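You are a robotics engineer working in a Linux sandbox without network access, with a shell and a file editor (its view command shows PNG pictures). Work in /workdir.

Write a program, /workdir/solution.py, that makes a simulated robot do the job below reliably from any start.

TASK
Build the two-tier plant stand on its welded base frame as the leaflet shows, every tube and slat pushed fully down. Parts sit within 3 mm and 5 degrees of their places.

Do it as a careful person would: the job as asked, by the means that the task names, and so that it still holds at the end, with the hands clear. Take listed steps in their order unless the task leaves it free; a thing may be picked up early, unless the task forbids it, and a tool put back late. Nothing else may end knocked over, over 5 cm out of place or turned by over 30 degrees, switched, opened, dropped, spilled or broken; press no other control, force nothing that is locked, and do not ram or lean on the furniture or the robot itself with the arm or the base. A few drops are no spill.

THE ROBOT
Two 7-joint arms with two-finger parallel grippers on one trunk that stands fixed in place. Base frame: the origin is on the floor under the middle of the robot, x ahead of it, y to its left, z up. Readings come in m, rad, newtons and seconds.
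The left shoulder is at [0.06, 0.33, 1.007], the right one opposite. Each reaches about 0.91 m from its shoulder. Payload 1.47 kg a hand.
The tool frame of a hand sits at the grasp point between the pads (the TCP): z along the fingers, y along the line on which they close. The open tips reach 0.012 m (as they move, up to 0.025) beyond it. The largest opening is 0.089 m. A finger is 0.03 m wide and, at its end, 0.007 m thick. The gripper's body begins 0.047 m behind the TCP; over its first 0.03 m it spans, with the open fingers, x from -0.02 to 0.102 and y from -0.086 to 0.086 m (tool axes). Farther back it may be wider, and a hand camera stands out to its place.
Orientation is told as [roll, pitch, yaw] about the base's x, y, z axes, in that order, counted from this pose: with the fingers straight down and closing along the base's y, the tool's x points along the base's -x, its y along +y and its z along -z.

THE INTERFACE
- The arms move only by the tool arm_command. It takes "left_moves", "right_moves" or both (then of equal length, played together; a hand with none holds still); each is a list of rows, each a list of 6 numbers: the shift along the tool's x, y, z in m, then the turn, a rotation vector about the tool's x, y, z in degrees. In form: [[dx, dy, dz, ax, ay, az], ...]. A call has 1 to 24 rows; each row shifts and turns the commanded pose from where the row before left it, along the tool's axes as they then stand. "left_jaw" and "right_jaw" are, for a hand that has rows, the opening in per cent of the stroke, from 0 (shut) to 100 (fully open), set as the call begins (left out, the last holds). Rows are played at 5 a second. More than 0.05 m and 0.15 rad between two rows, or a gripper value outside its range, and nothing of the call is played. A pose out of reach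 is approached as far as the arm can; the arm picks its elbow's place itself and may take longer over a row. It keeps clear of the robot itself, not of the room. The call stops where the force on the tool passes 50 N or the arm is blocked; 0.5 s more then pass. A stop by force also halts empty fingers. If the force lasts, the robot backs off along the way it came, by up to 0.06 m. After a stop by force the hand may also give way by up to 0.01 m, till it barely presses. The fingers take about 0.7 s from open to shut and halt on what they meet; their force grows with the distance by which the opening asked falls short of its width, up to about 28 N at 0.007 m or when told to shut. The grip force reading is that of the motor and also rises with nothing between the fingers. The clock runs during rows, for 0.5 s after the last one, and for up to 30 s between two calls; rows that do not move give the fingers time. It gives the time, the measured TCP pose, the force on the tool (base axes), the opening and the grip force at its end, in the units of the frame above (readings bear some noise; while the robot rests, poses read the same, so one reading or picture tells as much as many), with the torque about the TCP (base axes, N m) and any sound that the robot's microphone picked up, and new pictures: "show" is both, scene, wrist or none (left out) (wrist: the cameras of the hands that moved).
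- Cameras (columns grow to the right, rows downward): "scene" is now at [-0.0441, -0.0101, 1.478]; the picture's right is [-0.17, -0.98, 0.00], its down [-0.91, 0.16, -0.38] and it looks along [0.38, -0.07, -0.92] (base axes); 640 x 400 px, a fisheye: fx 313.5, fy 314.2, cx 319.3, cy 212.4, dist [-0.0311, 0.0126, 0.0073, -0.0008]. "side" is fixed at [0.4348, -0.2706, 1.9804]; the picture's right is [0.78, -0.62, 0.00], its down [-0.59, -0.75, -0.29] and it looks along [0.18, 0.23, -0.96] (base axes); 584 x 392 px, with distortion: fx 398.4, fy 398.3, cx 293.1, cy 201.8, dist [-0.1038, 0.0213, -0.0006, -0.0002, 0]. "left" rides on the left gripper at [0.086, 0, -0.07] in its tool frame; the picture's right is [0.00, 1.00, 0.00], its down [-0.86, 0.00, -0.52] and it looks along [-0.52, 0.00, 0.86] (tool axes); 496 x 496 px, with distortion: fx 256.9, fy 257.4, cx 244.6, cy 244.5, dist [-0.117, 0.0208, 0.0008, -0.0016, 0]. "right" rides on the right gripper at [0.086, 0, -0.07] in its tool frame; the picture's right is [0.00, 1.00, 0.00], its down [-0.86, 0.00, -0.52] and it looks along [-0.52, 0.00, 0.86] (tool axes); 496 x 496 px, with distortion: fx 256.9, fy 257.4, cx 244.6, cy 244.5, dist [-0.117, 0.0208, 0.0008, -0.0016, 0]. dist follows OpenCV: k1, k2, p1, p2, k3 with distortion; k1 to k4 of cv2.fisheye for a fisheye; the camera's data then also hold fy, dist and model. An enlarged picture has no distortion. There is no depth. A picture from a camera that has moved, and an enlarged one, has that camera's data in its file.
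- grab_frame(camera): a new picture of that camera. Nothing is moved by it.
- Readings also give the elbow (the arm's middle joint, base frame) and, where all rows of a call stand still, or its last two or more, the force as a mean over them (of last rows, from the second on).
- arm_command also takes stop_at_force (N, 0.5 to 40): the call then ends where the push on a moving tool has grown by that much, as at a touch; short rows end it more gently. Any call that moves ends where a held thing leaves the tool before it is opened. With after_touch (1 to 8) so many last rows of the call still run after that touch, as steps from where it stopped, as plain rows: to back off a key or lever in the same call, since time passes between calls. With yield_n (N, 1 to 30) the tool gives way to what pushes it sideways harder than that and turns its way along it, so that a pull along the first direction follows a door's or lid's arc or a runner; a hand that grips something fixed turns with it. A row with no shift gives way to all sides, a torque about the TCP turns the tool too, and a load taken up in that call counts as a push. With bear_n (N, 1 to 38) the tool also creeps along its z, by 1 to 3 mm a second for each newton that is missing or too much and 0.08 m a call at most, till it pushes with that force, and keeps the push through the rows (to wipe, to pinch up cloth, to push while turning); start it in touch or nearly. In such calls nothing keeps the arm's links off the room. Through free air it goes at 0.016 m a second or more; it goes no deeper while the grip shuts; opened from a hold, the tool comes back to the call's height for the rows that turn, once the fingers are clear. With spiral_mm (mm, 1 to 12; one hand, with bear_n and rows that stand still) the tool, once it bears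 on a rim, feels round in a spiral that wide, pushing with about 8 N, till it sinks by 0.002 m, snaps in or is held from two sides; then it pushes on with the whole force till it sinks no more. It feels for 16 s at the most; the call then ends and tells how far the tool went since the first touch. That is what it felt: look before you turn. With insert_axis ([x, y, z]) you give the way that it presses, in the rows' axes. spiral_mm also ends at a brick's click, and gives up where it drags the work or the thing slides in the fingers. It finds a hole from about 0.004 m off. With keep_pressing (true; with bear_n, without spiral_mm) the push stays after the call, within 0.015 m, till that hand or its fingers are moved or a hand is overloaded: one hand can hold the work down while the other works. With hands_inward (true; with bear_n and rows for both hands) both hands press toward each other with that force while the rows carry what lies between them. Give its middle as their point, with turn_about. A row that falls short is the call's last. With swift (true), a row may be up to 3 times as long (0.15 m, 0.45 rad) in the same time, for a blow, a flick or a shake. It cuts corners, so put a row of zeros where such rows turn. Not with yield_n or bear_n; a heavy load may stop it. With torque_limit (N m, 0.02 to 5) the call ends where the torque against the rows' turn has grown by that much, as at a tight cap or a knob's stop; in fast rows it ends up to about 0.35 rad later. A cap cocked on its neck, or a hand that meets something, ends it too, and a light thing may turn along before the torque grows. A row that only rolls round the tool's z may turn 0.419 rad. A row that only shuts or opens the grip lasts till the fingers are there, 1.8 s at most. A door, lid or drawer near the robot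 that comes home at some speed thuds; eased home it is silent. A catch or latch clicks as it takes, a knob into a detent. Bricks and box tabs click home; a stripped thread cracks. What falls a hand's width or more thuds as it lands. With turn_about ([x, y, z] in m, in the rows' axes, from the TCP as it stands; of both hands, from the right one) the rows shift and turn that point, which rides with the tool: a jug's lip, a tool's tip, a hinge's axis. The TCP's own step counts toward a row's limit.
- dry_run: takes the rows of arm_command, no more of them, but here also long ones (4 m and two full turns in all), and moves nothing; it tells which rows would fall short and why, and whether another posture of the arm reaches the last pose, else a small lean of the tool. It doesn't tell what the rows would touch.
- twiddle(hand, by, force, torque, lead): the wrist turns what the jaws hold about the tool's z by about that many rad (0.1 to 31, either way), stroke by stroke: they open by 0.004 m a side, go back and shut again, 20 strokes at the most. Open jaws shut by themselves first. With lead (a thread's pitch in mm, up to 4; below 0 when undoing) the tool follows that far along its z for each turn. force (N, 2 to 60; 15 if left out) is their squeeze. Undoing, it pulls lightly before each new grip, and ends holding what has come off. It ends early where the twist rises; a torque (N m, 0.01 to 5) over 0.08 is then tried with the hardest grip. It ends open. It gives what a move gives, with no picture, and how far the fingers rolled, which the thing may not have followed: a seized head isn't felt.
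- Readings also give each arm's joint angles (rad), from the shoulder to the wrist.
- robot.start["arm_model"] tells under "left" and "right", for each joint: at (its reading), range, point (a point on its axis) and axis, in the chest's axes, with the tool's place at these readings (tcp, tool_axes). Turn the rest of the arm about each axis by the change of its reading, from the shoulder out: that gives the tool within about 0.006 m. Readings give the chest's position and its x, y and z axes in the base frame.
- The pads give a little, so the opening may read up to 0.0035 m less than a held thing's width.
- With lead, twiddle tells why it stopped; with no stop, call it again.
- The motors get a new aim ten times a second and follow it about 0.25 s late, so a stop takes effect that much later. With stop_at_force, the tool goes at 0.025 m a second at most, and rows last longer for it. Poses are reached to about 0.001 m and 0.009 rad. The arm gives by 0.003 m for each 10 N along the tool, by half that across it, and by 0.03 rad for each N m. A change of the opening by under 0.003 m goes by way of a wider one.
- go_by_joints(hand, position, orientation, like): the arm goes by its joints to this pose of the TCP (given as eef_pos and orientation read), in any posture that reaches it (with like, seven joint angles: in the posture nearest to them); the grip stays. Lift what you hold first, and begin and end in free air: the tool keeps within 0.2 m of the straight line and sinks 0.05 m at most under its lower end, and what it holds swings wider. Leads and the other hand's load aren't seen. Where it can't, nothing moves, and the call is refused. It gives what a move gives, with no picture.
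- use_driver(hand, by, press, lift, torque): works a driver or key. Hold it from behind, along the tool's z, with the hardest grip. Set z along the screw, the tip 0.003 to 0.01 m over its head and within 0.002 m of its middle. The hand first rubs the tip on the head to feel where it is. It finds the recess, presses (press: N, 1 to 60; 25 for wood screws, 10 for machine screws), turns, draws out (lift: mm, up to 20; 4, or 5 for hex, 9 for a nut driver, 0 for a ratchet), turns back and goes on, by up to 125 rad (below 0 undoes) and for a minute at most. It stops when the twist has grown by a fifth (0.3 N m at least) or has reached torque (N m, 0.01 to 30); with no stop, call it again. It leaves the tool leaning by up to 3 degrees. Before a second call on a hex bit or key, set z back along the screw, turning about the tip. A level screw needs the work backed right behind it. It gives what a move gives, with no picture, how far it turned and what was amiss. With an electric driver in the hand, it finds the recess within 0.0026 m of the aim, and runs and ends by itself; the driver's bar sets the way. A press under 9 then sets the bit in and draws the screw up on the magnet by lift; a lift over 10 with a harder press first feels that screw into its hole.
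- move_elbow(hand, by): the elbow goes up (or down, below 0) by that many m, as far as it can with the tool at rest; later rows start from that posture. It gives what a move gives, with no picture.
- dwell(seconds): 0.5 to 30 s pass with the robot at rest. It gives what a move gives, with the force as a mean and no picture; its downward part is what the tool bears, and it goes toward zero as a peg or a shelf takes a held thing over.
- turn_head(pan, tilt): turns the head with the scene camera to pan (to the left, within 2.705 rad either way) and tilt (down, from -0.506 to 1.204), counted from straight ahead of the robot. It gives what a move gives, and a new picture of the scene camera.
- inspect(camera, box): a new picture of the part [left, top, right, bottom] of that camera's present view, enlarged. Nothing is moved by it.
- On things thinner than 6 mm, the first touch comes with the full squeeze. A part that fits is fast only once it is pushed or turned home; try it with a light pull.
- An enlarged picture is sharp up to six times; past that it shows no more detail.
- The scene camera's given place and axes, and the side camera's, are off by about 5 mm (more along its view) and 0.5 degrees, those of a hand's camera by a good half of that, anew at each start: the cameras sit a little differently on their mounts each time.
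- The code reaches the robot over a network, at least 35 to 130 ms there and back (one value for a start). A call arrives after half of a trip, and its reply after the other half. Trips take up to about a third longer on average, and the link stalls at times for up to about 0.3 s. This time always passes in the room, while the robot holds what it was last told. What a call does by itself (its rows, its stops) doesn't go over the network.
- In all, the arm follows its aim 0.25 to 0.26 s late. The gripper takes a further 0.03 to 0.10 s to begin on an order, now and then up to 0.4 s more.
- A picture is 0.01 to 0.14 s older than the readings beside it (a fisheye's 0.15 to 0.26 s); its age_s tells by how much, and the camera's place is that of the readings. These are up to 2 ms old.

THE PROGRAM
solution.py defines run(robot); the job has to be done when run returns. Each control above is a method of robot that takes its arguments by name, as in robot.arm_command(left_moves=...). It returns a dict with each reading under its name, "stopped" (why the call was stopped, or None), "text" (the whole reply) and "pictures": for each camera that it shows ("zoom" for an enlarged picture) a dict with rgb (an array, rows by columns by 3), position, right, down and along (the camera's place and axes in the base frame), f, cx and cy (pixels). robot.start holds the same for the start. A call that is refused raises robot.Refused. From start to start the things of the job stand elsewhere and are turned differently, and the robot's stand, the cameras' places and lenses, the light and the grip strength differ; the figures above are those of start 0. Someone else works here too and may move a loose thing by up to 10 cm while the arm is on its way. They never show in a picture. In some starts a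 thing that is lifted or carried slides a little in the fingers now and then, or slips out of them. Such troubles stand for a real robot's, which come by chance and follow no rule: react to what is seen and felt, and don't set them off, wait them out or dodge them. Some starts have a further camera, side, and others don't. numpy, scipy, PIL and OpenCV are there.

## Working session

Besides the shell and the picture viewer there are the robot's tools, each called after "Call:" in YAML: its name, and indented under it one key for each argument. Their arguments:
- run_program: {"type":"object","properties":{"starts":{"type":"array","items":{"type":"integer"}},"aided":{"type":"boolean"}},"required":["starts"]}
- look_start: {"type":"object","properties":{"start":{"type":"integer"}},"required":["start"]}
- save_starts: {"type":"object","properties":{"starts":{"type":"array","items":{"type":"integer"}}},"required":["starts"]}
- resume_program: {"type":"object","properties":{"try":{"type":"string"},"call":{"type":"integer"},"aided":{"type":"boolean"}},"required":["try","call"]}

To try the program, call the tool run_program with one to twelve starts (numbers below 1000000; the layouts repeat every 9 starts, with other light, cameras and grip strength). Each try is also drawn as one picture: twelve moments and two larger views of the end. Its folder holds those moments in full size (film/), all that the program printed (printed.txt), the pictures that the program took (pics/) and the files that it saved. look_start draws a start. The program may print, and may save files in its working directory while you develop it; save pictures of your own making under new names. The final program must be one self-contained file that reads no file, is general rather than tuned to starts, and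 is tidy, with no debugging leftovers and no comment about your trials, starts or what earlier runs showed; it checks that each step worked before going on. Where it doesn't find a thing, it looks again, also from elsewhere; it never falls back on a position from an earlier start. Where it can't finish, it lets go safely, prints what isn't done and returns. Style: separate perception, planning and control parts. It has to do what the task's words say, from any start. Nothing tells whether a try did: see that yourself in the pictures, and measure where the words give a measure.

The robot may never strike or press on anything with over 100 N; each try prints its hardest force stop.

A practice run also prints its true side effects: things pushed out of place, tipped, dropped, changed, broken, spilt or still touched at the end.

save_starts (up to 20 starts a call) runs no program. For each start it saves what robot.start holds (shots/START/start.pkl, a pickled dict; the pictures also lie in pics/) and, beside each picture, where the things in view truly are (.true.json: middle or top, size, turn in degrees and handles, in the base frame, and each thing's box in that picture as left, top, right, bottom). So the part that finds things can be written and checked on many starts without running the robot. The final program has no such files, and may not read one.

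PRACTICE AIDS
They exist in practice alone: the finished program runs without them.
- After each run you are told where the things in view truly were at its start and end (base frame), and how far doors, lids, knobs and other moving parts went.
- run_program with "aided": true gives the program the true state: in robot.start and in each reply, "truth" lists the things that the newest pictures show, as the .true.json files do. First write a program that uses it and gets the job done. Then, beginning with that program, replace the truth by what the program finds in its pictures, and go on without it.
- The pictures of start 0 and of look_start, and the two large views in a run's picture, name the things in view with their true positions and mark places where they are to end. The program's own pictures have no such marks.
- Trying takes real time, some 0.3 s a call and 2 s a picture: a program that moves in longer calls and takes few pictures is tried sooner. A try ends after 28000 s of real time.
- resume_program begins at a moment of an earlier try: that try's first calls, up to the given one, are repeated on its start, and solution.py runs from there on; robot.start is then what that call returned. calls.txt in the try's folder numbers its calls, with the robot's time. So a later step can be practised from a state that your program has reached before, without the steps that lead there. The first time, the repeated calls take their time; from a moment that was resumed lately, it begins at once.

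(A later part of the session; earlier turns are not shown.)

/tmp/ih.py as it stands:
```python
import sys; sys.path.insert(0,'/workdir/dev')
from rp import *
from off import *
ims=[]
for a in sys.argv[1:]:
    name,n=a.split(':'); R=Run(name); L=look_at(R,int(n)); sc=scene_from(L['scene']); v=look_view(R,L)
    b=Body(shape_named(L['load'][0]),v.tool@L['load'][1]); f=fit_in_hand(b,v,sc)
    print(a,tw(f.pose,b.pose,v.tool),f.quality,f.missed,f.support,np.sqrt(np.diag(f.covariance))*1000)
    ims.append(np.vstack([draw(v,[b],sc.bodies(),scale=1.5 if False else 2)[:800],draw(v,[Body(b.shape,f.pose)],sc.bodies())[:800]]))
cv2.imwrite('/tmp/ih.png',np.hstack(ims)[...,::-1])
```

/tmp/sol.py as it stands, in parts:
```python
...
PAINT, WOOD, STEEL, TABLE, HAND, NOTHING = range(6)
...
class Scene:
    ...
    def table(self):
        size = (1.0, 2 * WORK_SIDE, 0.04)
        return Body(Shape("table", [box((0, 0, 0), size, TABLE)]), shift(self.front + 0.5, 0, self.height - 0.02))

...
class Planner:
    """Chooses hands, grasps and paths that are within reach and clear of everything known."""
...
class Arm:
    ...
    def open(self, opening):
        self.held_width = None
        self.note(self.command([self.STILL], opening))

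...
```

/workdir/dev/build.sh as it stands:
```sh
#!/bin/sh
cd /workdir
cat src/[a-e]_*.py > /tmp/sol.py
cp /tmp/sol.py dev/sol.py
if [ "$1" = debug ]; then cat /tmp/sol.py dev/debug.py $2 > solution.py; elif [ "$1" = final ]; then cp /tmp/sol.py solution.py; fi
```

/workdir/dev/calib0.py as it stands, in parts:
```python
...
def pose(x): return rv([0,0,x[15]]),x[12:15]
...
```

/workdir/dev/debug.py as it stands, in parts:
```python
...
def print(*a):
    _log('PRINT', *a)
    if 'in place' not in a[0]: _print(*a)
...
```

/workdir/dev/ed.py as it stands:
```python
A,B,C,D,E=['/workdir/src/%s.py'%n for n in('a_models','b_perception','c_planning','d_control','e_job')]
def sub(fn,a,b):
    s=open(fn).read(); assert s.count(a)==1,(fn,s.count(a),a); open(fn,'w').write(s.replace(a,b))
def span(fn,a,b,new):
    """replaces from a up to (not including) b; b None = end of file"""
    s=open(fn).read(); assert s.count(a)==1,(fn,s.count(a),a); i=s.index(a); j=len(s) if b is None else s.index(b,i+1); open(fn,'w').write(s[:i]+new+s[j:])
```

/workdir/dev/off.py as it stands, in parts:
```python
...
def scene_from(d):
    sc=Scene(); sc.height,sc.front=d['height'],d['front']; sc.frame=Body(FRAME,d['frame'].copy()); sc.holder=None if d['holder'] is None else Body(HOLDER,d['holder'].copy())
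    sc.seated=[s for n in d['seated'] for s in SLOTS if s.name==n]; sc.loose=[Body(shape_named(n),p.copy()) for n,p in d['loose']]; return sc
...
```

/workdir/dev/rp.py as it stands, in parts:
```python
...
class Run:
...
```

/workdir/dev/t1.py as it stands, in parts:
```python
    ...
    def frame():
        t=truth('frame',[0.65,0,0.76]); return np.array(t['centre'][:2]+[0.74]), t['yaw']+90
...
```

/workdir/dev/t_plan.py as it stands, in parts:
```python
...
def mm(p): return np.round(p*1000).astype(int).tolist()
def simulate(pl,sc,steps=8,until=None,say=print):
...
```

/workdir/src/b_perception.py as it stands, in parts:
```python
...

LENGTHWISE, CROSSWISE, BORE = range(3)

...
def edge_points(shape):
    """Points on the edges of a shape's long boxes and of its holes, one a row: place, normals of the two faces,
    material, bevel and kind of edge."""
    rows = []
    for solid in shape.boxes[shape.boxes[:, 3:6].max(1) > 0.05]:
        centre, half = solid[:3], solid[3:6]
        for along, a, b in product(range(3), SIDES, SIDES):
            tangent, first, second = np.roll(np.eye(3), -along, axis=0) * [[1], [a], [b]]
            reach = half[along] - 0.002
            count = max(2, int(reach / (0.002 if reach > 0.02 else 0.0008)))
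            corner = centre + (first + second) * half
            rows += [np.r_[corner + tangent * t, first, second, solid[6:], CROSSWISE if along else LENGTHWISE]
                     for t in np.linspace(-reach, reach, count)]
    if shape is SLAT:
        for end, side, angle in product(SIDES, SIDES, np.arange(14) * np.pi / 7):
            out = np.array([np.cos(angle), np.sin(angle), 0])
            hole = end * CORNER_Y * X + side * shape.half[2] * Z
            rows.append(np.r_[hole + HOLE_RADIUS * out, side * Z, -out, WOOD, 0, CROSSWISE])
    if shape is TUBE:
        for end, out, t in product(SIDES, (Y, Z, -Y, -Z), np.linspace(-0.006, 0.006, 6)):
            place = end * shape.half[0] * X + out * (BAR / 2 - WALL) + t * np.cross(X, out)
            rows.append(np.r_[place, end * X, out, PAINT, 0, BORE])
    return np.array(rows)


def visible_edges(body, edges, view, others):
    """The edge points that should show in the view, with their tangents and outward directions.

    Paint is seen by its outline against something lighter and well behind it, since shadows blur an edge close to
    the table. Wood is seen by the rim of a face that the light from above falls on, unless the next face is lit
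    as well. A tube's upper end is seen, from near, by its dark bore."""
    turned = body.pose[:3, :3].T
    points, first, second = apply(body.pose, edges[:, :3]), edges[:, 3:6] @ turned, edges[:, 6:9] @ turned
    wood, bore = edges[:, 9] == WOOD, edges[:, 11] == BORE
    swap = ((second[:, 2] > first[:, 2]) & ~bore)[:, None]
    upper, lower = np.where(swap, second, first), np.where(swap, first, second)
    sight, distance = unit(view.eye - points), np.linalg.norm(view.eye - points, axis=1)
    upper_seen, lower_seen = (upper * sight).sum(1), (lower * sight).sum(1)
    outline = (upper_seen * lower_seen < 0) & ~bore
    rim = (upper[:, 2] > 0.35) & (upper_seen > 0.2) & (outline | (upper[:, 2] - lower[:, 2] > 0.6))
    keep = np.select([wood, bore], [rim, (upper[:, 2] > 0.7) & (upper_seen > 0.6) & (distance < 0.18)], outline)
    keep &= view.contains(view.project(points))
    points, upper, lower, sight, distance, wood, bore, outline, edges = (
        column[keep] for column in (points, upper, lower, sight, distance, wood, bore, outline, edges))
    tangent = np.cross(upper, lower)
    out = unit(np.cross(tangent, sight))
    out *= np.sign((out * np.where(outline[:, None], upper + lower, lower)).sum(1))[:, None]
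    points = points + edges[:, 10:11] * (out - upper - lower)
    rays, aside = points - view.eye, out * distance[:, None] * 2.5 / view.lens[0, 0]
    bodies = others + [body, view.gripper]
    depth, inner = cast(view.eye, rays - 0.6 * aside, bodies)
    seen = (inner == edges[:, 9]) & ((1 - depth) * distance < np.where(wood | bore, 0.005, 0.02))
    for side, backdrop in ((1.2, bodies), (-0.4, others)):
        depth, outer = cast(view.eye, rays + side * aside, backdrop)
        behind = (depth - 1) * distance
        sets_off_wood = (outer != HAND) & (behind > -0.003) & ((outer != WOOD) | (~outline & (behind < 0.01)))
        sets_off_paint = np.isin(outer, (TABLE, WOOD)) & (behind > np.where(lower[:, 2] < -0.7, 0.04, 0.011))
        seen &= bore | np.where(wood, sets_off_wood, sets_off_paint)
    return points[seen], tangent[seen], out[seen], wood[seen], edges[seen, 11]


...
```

View /tmp/ih.png

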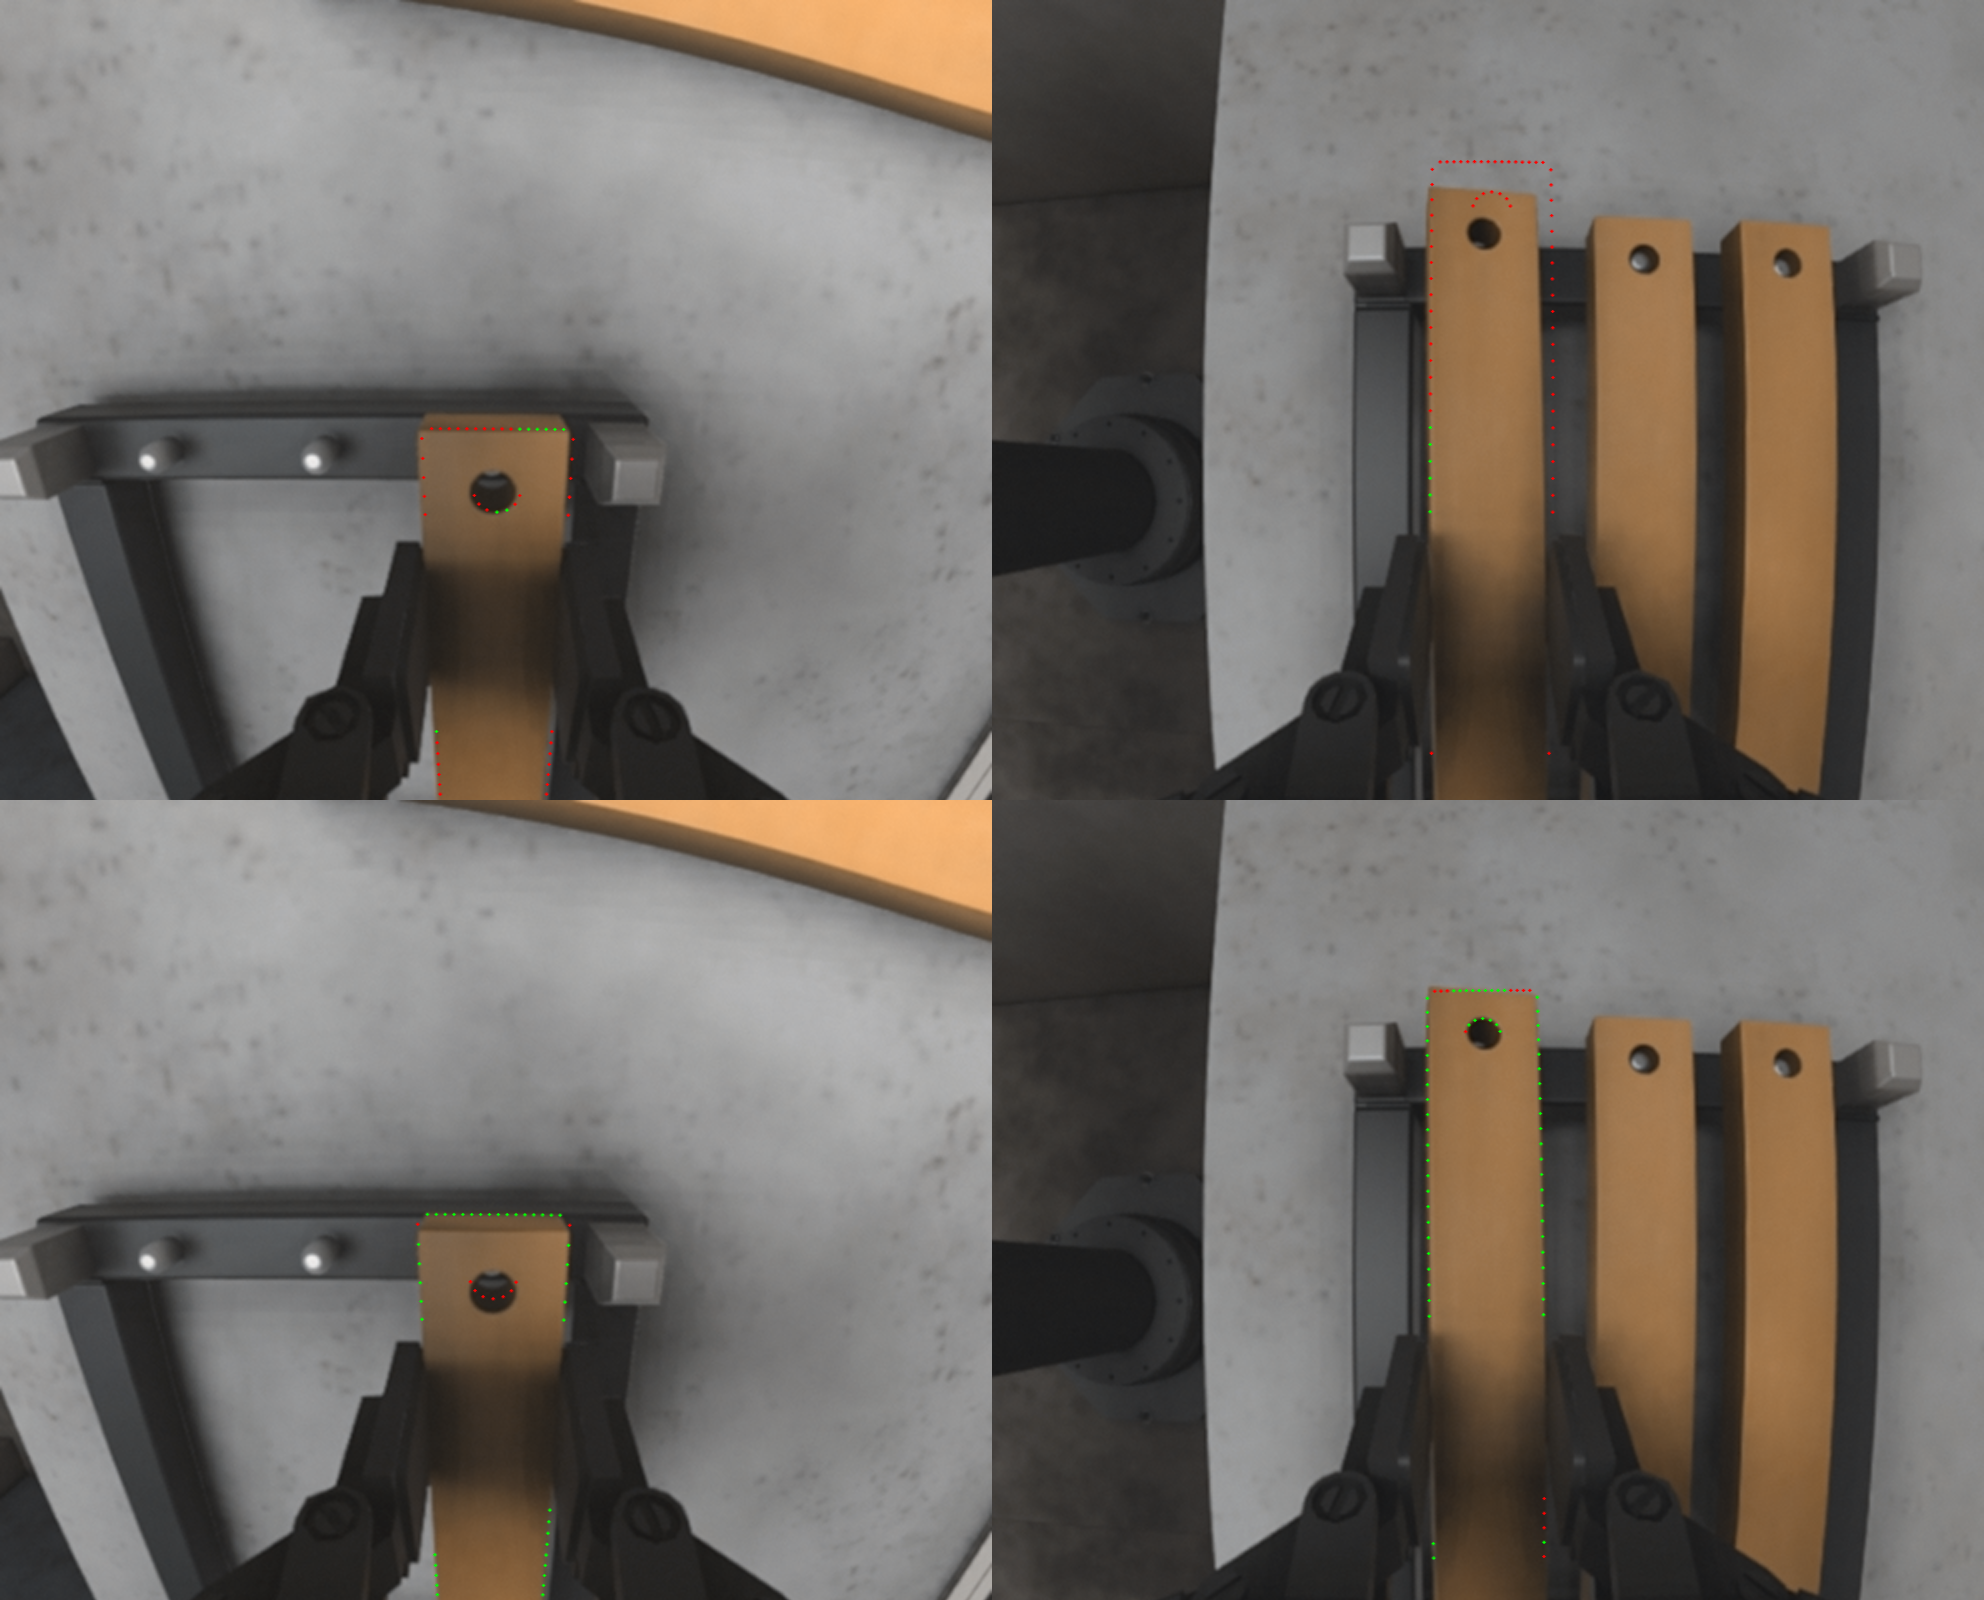

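```bash
cd /workdir && export OMP_NUM_THREADS=1 OPENBLAS_NUM_THREADS=1 && cp src/b_perception.py /tmp/b_before_outline.py && python3 - <<'EOF'
import sys; sys.path.insert(0,'dev')
from ed import *
sub(B,'''    Paint is seen by its outline against something lighter and well behind it, since shadows blur an edge close to
    the table. Wood is seen by the rim of a face that the light from above falls on, unless the next face is lit
    as well. A tube's upper end is seen, from near, by its dark bore."""''',
'''    An outline is seen against something of another look and well behind it, since shadows blur an edge close to
    the table. Wood is also seen by the rim of a face that the light from above falls on, unless the next face is lit
    as well. A tube's upper end is seen, from near, by its dark bore."""''')
sub(B,'''    keep = np.select([wood, bore], [rim, (upper[:, 2] > 0.7) & (upper_seen > 0.6) & (distance < 0.18)], outline)
''','''    flank = outline & (upper_seen > 0.1) & (upper[:, 2] > -0.1)
    keep = np.select([wood, bore], [rim | flank, (upper[:, 2] > 0.7) & (upper_seen > 0.6) & (distance < 0.18)], outline)
''')
sub(B,'''    points, upper, lower, sight, distance, wood, bore, outline, edges = (
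        column[keep] for column in (points, upper, lower, sight, distance, wood, bore, outline, edges))''',
'''    points, upper, lower, sight, distance, wood, bore, outline, rim, edges = (
        column[keep] for column in (points, upper, lower, sight, distance, wood, bore, outline, rim, edges))''')
sub(B,'''        sets_off_wood = (outer != HAND) & (behind > -0.003) & ((outer != WOOD) | (~outline & (behind < 0.01)))
''','''        sets_off_wood = ((outer != HAND) & (behind > np.where(rim, -0.003, 0.016))
                         & ((outer != WOOD) | (~outline & (behind < 0.01))))
''')
EOF
dev/build.sh && python3 /tmp/ih.py 010_start4:88 010_start6:162 && (timeout 550 python3 dev/t_inhand.py '010_start[0-3]' '008_start[1-4]' > /tmp/ih0.txt & timeout 550 python3 dev/t_inhand.py '010_start[4-7]' '008_start[5-8]' > /tmp/ih1.txt; wait; cat /tmp/ih0.txt /tmp/ih1.txt)
```

```text
010_start4:88 [-0.6 -0.8  0.3  0.1 -0.1  0.1] 0.7073170731707317 0.136986301369863 53 [0.16 0.11 0.42 5.13 5.3  1.87]
010_start6:162 [-5.4 -0.7  6.9  0.5 -1.  -0.6] 0.6 0.14285714285714285 62 [0.58 0.19 0.93 5.03 9.6  1.93]
008_start1 354 seat slat [-1.3 -1.6  1.2  0.1 -0.5  0.2] true [-1.6  0.3  4. ] q0.50 m0.00 n38
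  {'slat pick_up': '0.05', 'slat seat': '0.03', 'upright pick_up': '0.10', 'upright seat': '0.02', 'top rail pick_up': '0.00', 'top rail seat': '0.00'}
  {'slat pick_up': '0.00', 'slat seat': '0.01', 'upright pick_up': '0.17', 'upright seat': '0.00'}
008_start4 122 seat slat [-0.8 -0.4  1.3  0.  -0.3  0.1] true [-1.8  0.7  3.7] q0.92 m0.00 n73
008_start4 145 seat upright [-12.8   0.1  19.9   0.   -0.1   0. ] true [-12.6   0.3  19.6] q0.90 m0.00 n53
  {'slat pick_up': '0.02', 'slat seat': '0.00', 'upright pick_up': '0.18', 'upright seat': '0.00', 'top rail pick_up': '0.00', 'top rail seat': '0.00'}
  {'slat pick_up': '0.00', 'slat seat': '0.01', 'upright pick_up': '0.19', 'upright seat': '0.00', 'top rail pick_up': '0.08', 'top rail seat': '0.00'}
010_start1 413 seat upright [-1.5  0.3  2.2  0.   2.3  0.1] true [0.2 0.3 2.6] q0.86 m0.02 n54
  {'slat pick_up': '0.00', 'slat seat': '0.01', 'upright pick_up': '0.09', 'upright seat': '0.02'}
  {'slat pick_up': '0.00', 'slat seat': '0.12'}
010_start3 148 seat upright [-11.   -0.   18.5   0.5  -0.1   0.3] true [-11.4  -0.7  18.7] q0.88 m0.01 n57
010_start3 188 pick_up upright [ 1.   0.2 -0.2 -0.2  1.3 -0.2] true [0. 0. 0.] q0.61 m0.12 n34
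  {'slat pick_up': '0.00', 'slat seat': '0.01', 'upright pick_up': '0.18', 'upright seat': '0.01'}
  {'slat pick_up': '0.00', 'slat seat': '0.01', 'upright pick_up': '0.02', 'upright seat': '0.00', 'top rail pick_up': '0.02', 'top rail seat': '0.00'}
008_start6 257 seat upright [-7.4 -0.8 17.8 -0.1  0.2 -0.1] true [-6.6  0.7 17.1] q0.94 m0.00 n71
  {'slat pick_up': '0.00', 'slat seat': '0.00', 'upright pick_up': '0.13', 'upright seat': '0.03', 'top rail pick_up': '0.00', 'top rail seat': '0.00'}
  {'slat pick_up': '0.01', 'slat seat': '0.00', 'upright pick_up': '0.06', 'upright seat': '0.03', 'top rail pick_up': '0.04', 'top rail seat': '0.00'}
008_start8 256 seat slat [-0.9  1.8  1.2 -0.3 -0.4  0.1] true [-3.1 -0.2  3.7] q0.00 m0.00 n28
008_start8 286 seat slat [-2.7  0.1  0.8 -0.1 -1.3  0.1] true [ 0.4  0.  -0.2] q0.81 m0.06 n49
008_start8 348 seat slat [-3.2 -0.2  4.1 -0.  -0.5  0.1] true [-0.4  0.5 -0.9] q0.00 m0.03 n22
  {'slat pick_up': '0.00', 'slat seat': '0.06', 'upright pick_up': '0.23', 'upright seat': '0.00', 'top rail pick_up': '0.04', 'top rail seat': '0.00'}
010_start4 110 seat slat [-0.7 -0.7  2.1  0.1 -0.3 -0. ] true [-2.4 -0.2  2.6] q0.92 m0.00 n73
  {'slat pick_up': '0.00', 'slat seat': '0.14', 'upright pick_up': '0.14'}
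010_start5 278 pick_up upright [-0.2 -0.1 -0.3 -0.  -0.1 -0. ] true [0. 0. 0.] q0.00 m0.41 n9
  {'slat pick_up': '0.00', 'slat seat': '0.04', 'upright pick_up': '0.41', 'upright seat': '0.04', 'top rail pick_up': '0.02', 'top rail seat': '0.00'}
010_start6 162 seat slat [-5.  -0.7  6.5  0.5 -1.4 -0.6] true [-3.8 -1.3  5.9] q0.56 m0.14 n62
010_start6 291 seat upright [-6.  -0.7  9.6 -0.1 -0.6 -0.1] true [-5.6  0.3 10.3] q0.93 m0.00 n68
  {'slat pick_up': '0.00', 'slat seat': '0.14', 'upright pick_up': '0.15', 'upright seat': '0.03', 'top rail pick_up': '0.06', 'top rail seat': '0.08'}
  {'slat pick_up': '0.02', 'slat seat': '0.00', 'upright pick_up': '0.09', 'upright seat': '0.00'}
```

```bash
cd /workdir && export OMP_NUM_THREADS=1 OPENBLAS_NUM_THREADS=1 && sed -i 's/ims.append(np.vstack.*/ims.append(np.vstack([draw(v,[b],sc.bodies())[100:800,250:750],draw(v,[Body(b.shape,f.pose)],sc.bodies())[100:800,250:750]]))/' /tmp/ih.py && python3 /tmp/ih.py 008_start8:256 008_start8:286 008_start8:348 008_start1:354
```

```text
008_start8:256 [-0.9  1.8  1.2 -0.3 -0.4  0.1] 0.0 0.0 28 [0.8  0.17 0.66 5.16 6.4  2.11]
008_start8:286 [-2.8  0.3  1.5  0.  -1.2  0. ] 0.8666666666666667 0.03278688524590164 49 [0.49 0.22 0.62 5.03 5.51 2.41]
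008_start8:348 [-4.8 -0.7  6.2 -0.2  0.   0.4] 0.0 0.0 27 [ 1.    0.21  1.15  5.11 12.29  2.33]
008_start1:354 [-1.3 -1.6  1.2  0.1 -0.5  0.2] 0.5 0.0 38 [0.5  0.15 0.61 5.15 5.59 1.59]
```

View /tmp/ih.png

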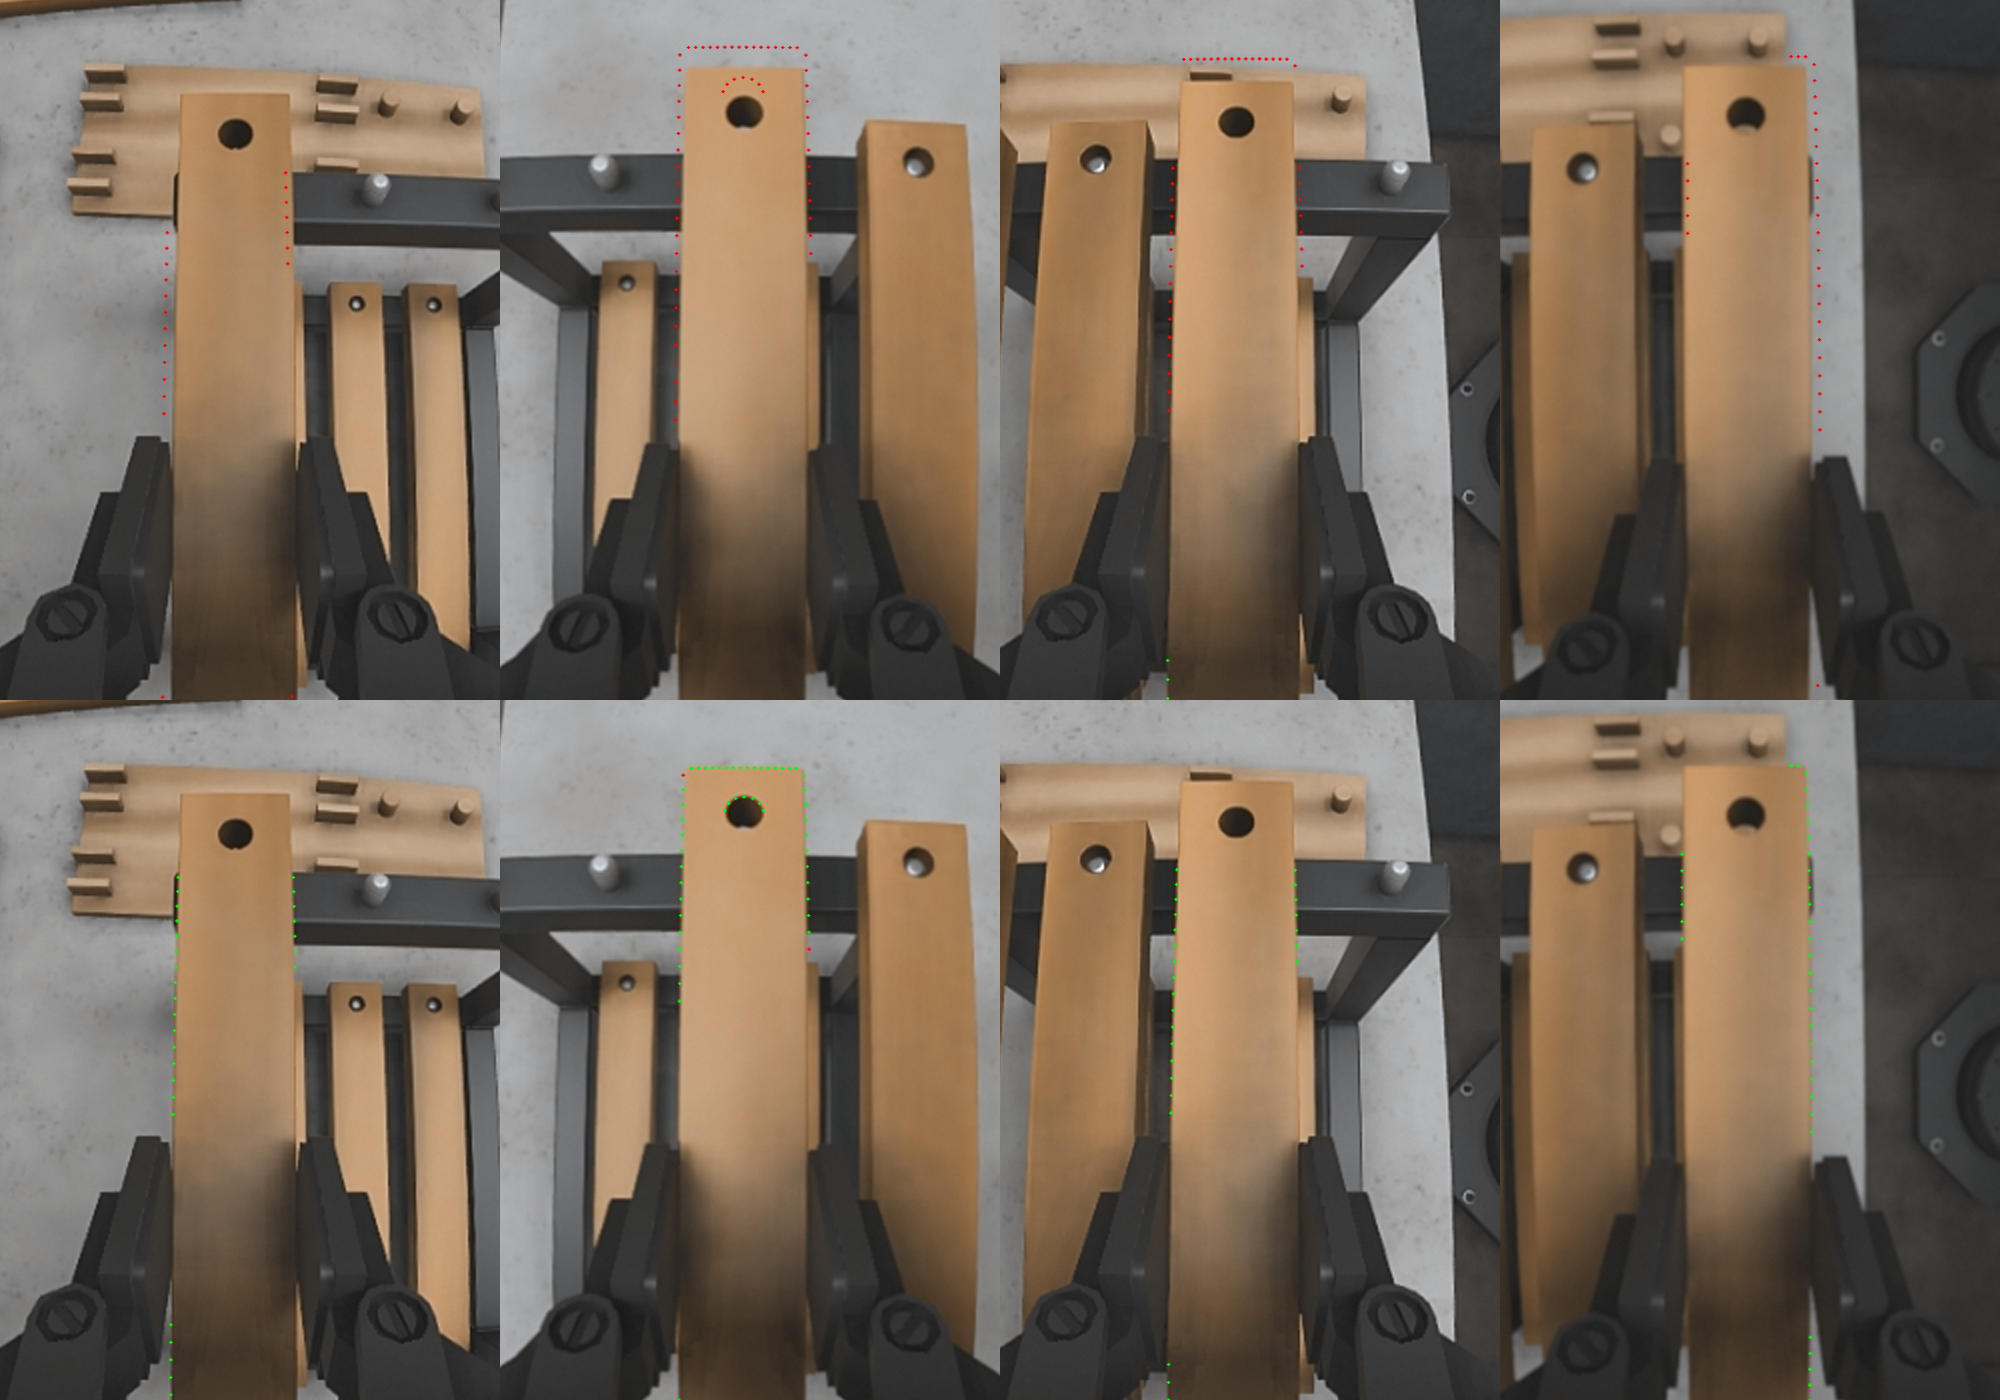

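```bash
cd /workdir && export OMP_NUM_THREADS=1 OPENBLAS_NUM_THREADS=1 && python3 - <<'EOF'
import sys; sys.path.insert(0,'dev')
from ed import *
sub(B,'LENGTHWISE, CROSSWISE, BORE = range(3)','LENGTHWISE, CROSSWISE, HOLE, BORE = range(4)')
sub(B,'side * Z, -out, WOOD, 0, CROSSWISE])','side * Z, -out, WOOD, 0, HOLE])')
sub(B,'''                         & ((outer != WOOD) | (~outline & (behind < 0.01))))
''','''                         & ((outer != WOOD) | (edges[:, 11] == HOLE) | (~outline & (behind < 0.01))))
''')
EOF
dev/build.sh && python3 /tmp/ih.py 008_start8:256 008_start8:286 008_start8:348 008_start1:354 && (timeout 550 python3 dev/t_inhand.py '010_start[0-3]' '008_start[1-4]' > /tmp/ih0.txt & timeout 550 python3 dev/t_inhand.py '010_start[4-7]' '008_start[5-8]' > /tmp/ih1.txt; wait; cat /tmp/ih0.txt /tmp/ih1.txt)
```

```text
008_start8:256 [-1.3  1.7  1.2 -0.3 -0.6  0. ] 0.875 0.0 42 [0.49 0.17 0.62 5.15 5.71 1.91]
008_start8:286 [-4.3 -0.2  6.9 -0.1 -0.   0.2] 0.84375 0.043478260869565216 56 [0.51 0.15 0.84 4.97 7.7  1.37]
008_start8:348 [-5.2 -0.7  7.3 -0.2  0.4  0.4] 0.8125 0.0196078431372549 40 [ 0.65  0.22  1.18  5.03 10.63  2.17]
008_start1:354 [-1.2 -1.6  1.3  0.1 -0.5  0.2] 0.8333333333333334 0.016129032258064516 51 [0.42 0.15 0.6  5.13 5.53 1.52]
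008_start1 354 seat slat [-1.2 -1.6  1.3  0.1 -0.5  0.2] true [-1.6  0.3  4. ] q0.83 m0.02 n51
  {'slat pick_up': '0.04', 'slat seat': '0.03', 'upright pick_up': '0.10', 'upright seat': '0.02', 'top rail pick_up': '0.00', 'top rail seat': '0.00'}
  {'slat pick_up': '0.00', 'slat seat': '0.01', 'upright pick_up': '0.17', 'upright seat': '0.00'}
008_start4 122 seat slat [-0.6 -0.4  1.4  0.  -0.4  0.1] true [-1.8  0.7  3.7] q0.94 m0.00 n80
008_start4 145 seat upright [-12.8   0.1  19.9   0.   -0.1   0. ] true [-12.6   0.3  19.6] q0.90 m0.00 n53
  {'slat pick_up': '0.02', 'slat seat': '0.05', 'upright pick_up': '0.18', 'upright seat': '0.00', 'top rail pick_up': '0.00', 'top rail seat': '0.00'}
  {'slat pick_up': '0.00', 'slat seat': '0.02', 'upright pick_up': '0.19', 'upright seat': '0.00', 'top rail pick_up': '0.08', 'top rail seat': '0.00'}
010_start1 413 seat upright [-1.5  0.3  2.2  0.   2.3  0.1] true [0.2 0.3 2.6] q0.86 m0.02 n54
  {'slat pick_up': '0.00', 'slat seat': '0.01', 'upright pick_up': '0.09', 'upright seat': '0.02'}
  {'slat pick_up': '0.00', 'slat seat': '0.11'}
010_start3 148 seat upright [-11.   -0.   18.5   0.5  -0.1   0.3] true [-11.4  -0.7  18.7] q0.88 m0.01 n57
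010_start3 188 pick_up upright [ 1.   0.2 -0.2 -0.2  1.3 -0.2] true [0. 0. 0.] q0.61 m0.12 n34
  {'slat pick_up': '0.00', 'slat seat': '0.01', 'upright pick_up': '0.18', 'upright seat': '0.01'}
  {'slat pick_up': '0.00', 'slat seat': '0.02', 'upright pick_up': '0.02', 'upright seat': '0.00', 'top rail pick_up': '0.02', 'top rail seat': '0.00'}
008_start6 257 seat upright [-7.4 -0.8 17.8 -0.1  0.2 -0.1] true [-6.6  0.7 17.1] q0.94 m0.00 n71
  {'slat pick_up': '0.00', 'slat seat': '0.00', 'upright pick_up': '0.13', 'upright seat': '0.03', 'top rail pick_up': '0.00', 'top rail seat': '0.00'}
  {'slat pick_up': '0.01', 'slat seat': '0.01', 'upright pick_up': '0.06', 'upright seat': '0.03', 'top rail pick_up': '0.04', 'top rail seat': '0.00'}
008_start8 256 seat slat [-1.3  1.7  1.2 -0.3 -0.6  0. ] true [-3.1 -0.2  3.7] q0.88 m0.00 n42
008_start8 286 seat slat [-2.6  0.1  0.8 -0.1 -1.4  0.1] true [ 0.4  0.  -0.2] q0.72 m0.14 n50
008_start8 342 seat slat [-2.8 -0.2  4.7 -0.1  0.4  0.3] true [ 0.8 -0.8 -0.8] q0.77 m0.07 n31
  {'slat pick_up': '0.00', 'slat seat': '0.18', 'upright pick_up': '0.23', 'upright seat': '0.00', 'top rail pick_up': '0.04', 'top rail seat': '0.00'}
010_start4 110 seat slat [-0.6 -0.7  2.2  0.1 -0.4 -0. ] true [-2.4 -0.2  2.6] q0.94 m0.00 n80
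  {'slat pick_up': '0.00', 'slat seat': '0.12', 'upright pick_up': '0.14'}
010_start5 278 pick_up upright [-0.2 -0.1 -0.3 -0.  -0.1 -0. ] true [0. 0. 0.] q0.00 m0.41 n9
  {'slat pick_up': '0.00', 'slat seat': '0.07', 'upright pick_up': '0.41', 'upright seat': '0.04', 'top rail pick_up': '0.02', 'top rail seat': '0.00'}
010_start6 162 seat slat [-4.7 -0.7  6.4  0.5 -1.5 -0.6] true [-3.8 -1.3  5.9] q0.56 m0.16 n66
010_start6 291 seat upright [-6.  -0.7  9.6 -0.1 -0.6 -0.1] true [-5.6  0.3 10.3] q0.93 m0.00 n68
  {'slat pick_up': '0.00', 'slat seat': '0.16', 'upright pick_up': '0.15', 'upright seat': '0.03', 'top rail pick_up': '0.06', 'top rail seat': '0.08'}
  {'slat pick_up': '0.02', 'slat seat': '0.00', 'upright pick_up': '0.09', 'upright seat': '0.00'}
```

View /tmp/ih.png

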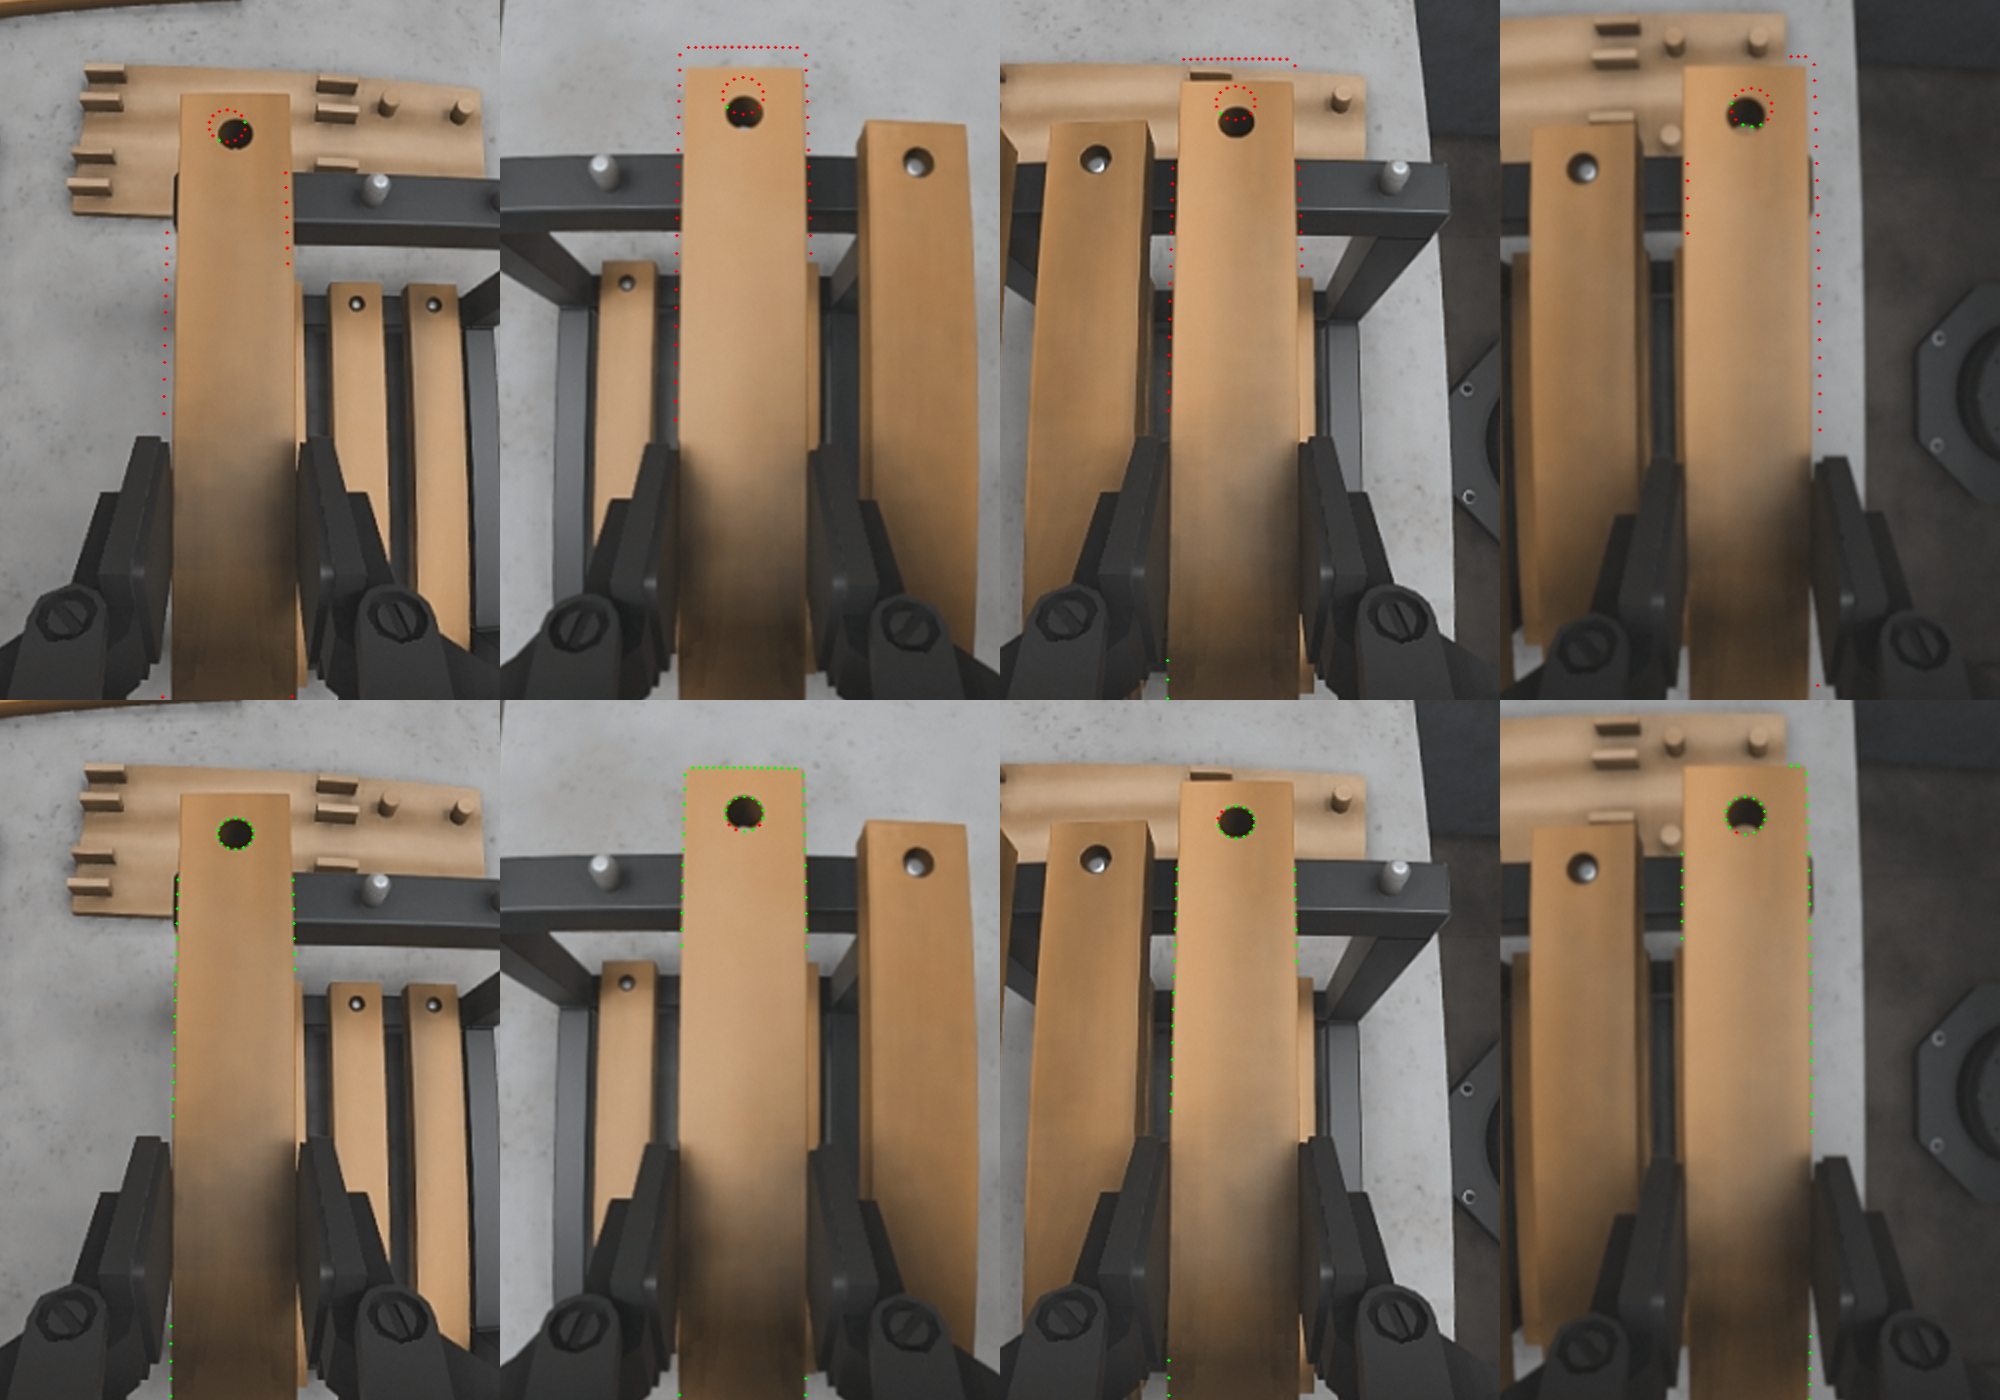

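```bash
cd /workdir && export OMP_NUM_THREADS=1 OPENBLAS_NUM_THREADS=1 && ls /tmp/scenes0 | tr '\n' ' ' && cat > /tmp/prof.py <<'EOF'
import sys; sys.path.insert(0,'/workdir/dev')
import cProfile,pstats
from t_plan import *
a=sys.argv[1]; name=a.rsplit('_',1)[0]; R=Run(name); sc=scene_from(pickle.load(open('/tmp/scenes0/%s.pkl'%a,'rb')))
for b in sc.loose: print(b.shape.name,mm(b.position),b.pose[:3,0].round(2))
print('holder',mm(sc.holder.position),'frame',mm(sc.frame.position),len(sc.seated))
pl=Planner(R.rec[0][2],sc)
pr=cProfile.Profile(); pr.enable(); simulate(pl,sc,steps=1); pr.disable()
pstats.Stats(pr).sort_stats('cumtime').print_stats(18)
EOF
timeout 560 python3 /tmp/prof.py 010_start1_617 | cut -c1-150
```

```text
010_start0_121.pkl 010_start0_248.pkl 010_start0_327.pkl 010_start0_353.pkl 010_start0_394.pkl 010_start0_420.pkl 010_start0_446.pkl 010_start0_472.pkl 010_start0_498.pkl 010_start0_524.pkl 010_start0_550.pkl 010_start1_129.pkl 010_start1_208.pkl 010_start1_234.pkl 010_start1_259.pkl 010_start1_285.pkl 010_start1_311.pkl 010_start1_337.pkl 010_start1_397.pkl 010_start1_463.pkl 010_start1_565.pkl 010_start1_591.pkl 010_start1_617.pkl 010_start1_643.pkl 010_start1_669.pkl 010_start1_74.pkl 010_start2_134.pkl 010_start2_189.pkl 010_start2_223.pkl 010_start2_260.pkl 010_start2_315.pkl 010_start2_371.pkl 010_start2_425.pkl 010_start2_99.pkl 010_start3_214.pkl 010_start3_249.pkl 010_start3_291.pkl 010_start3_66.pkl 010_start4_150.pkl 010_start4_185.pkl 010_start4_219.pkl 010_start4_274.pkl 010_start4_299.pkl 010_start4_325.pkl 010_start4_351.pkl 010_start4_376.pkl 010_start4_401.pkl 010_start4_427.pkl 010_start4_453.pkl 010_start4_477.pkl 010_start4_72.pkl 010_start5_175.pkl 010_start5_210.pkl 010_start5_267.pkl 010_start5_369.pkl 010_start5_395.pkl 010_start5_513.pkl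 010_start5_577.pkl 010_start5_73.pkl 010_start6_147.pkl 010_start6_254.pkl 010_start6_354.pkl 010_start6_453.pkl 010_start6_488.pkl 010_start6_528.pkl 010_start6_90.pkl 010_start7_167.pkl 010_start7_247.pkl 010_start7_280.pkl 010_start7_375.pkl 010_start7_90.pkl top rail [740, -184, 782] [ 1.   -0.03 -0.  ]
top rail [738, -248, 783] [ 1.   -0.03 -0.  ]
slat [765, 386, 748] [1.   0.02 0.  ]
slat [746, 320, 748] [1.  0.1 0. ]
slat [762, 467, 748] [1.   0.09 0.  ]
slat [716, -436, 748] [ 0.96  0.27 -0.  ]
upright [707, -137, 751] [-0.99  0.13  0.  ]
holder [693, -215, 740] frame [657, 4, 740] 6
   drag right upright [707, -137, 751] (-30, 45, 0) [30, 0, 0] 12s
         3943421 function calls (3943315 primitive calls) in 12.484 seconds

   Ordered by: cumulative time
   List reduced from 320 to 18 due to restriction <18>

   ncalls  tottime  percall  cumtime  percall filename:lineno(function)
        1    0.000    0.000   12.484   12.484 /workdir/dev/t_plan.py:7(simulate)
        1    0.000    0.000   12.484   12.484 /workdir/dev/sol.py:1237(next_move)
        1    0.009    0.009   11.873   11.873 /workdir/dev/sol.py:1214(drag)
       10    0.003    0.000    9.472    0.947 /workdir/dev/sol.py:1190(drag_ways)
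     9376    4.637    0.000    8.098    0.001 /workdir/dev/sol.py:110(distances)
       40    0.042    0.001    7.122    0.178 /workdir/dev/sol.py:1182(leeway)
        1    0.482    0.482    1.671    1.671 /workdir/dev/sol.py:1168(within_grasp)
      528    0.115    0.000    1.629    0.003 /workdir/dev/sol.py:1010(is_clear)
   575267    1.625    0.000    1.625    0.000 {method 'reduce' of 'numpy.ufunc' objects}
       22    0.000    0.000    1.513    0.069 /workdir/dev/sol.py:1060(can_take)
       22    0.001    0.000    1.457    0.066 /workdir/dev/sol.py:917(posture)
       22    0.040    0.002    1.437    0.065 /workdir/dev/sol.py:910(descend)
     1562    0.081    0.000    1.367    0.001 /workdir/dev/sol.py:902(step)
       19    0.000    0.000    1.166    0.061 /workdir/dev/sol.py:1228(<genexpr>)
       66    0.818    0.012    1.058    0.016 /workdir/dev/sol.py:963(shortfall)
   281541    0.189    0.000    1.011    0.000 {method 'max' of 'numpy.ndarray' objects}
      262    0.003    0.000    0.961    0.004 /workdir/dev/sol.py:1079(pick)
```

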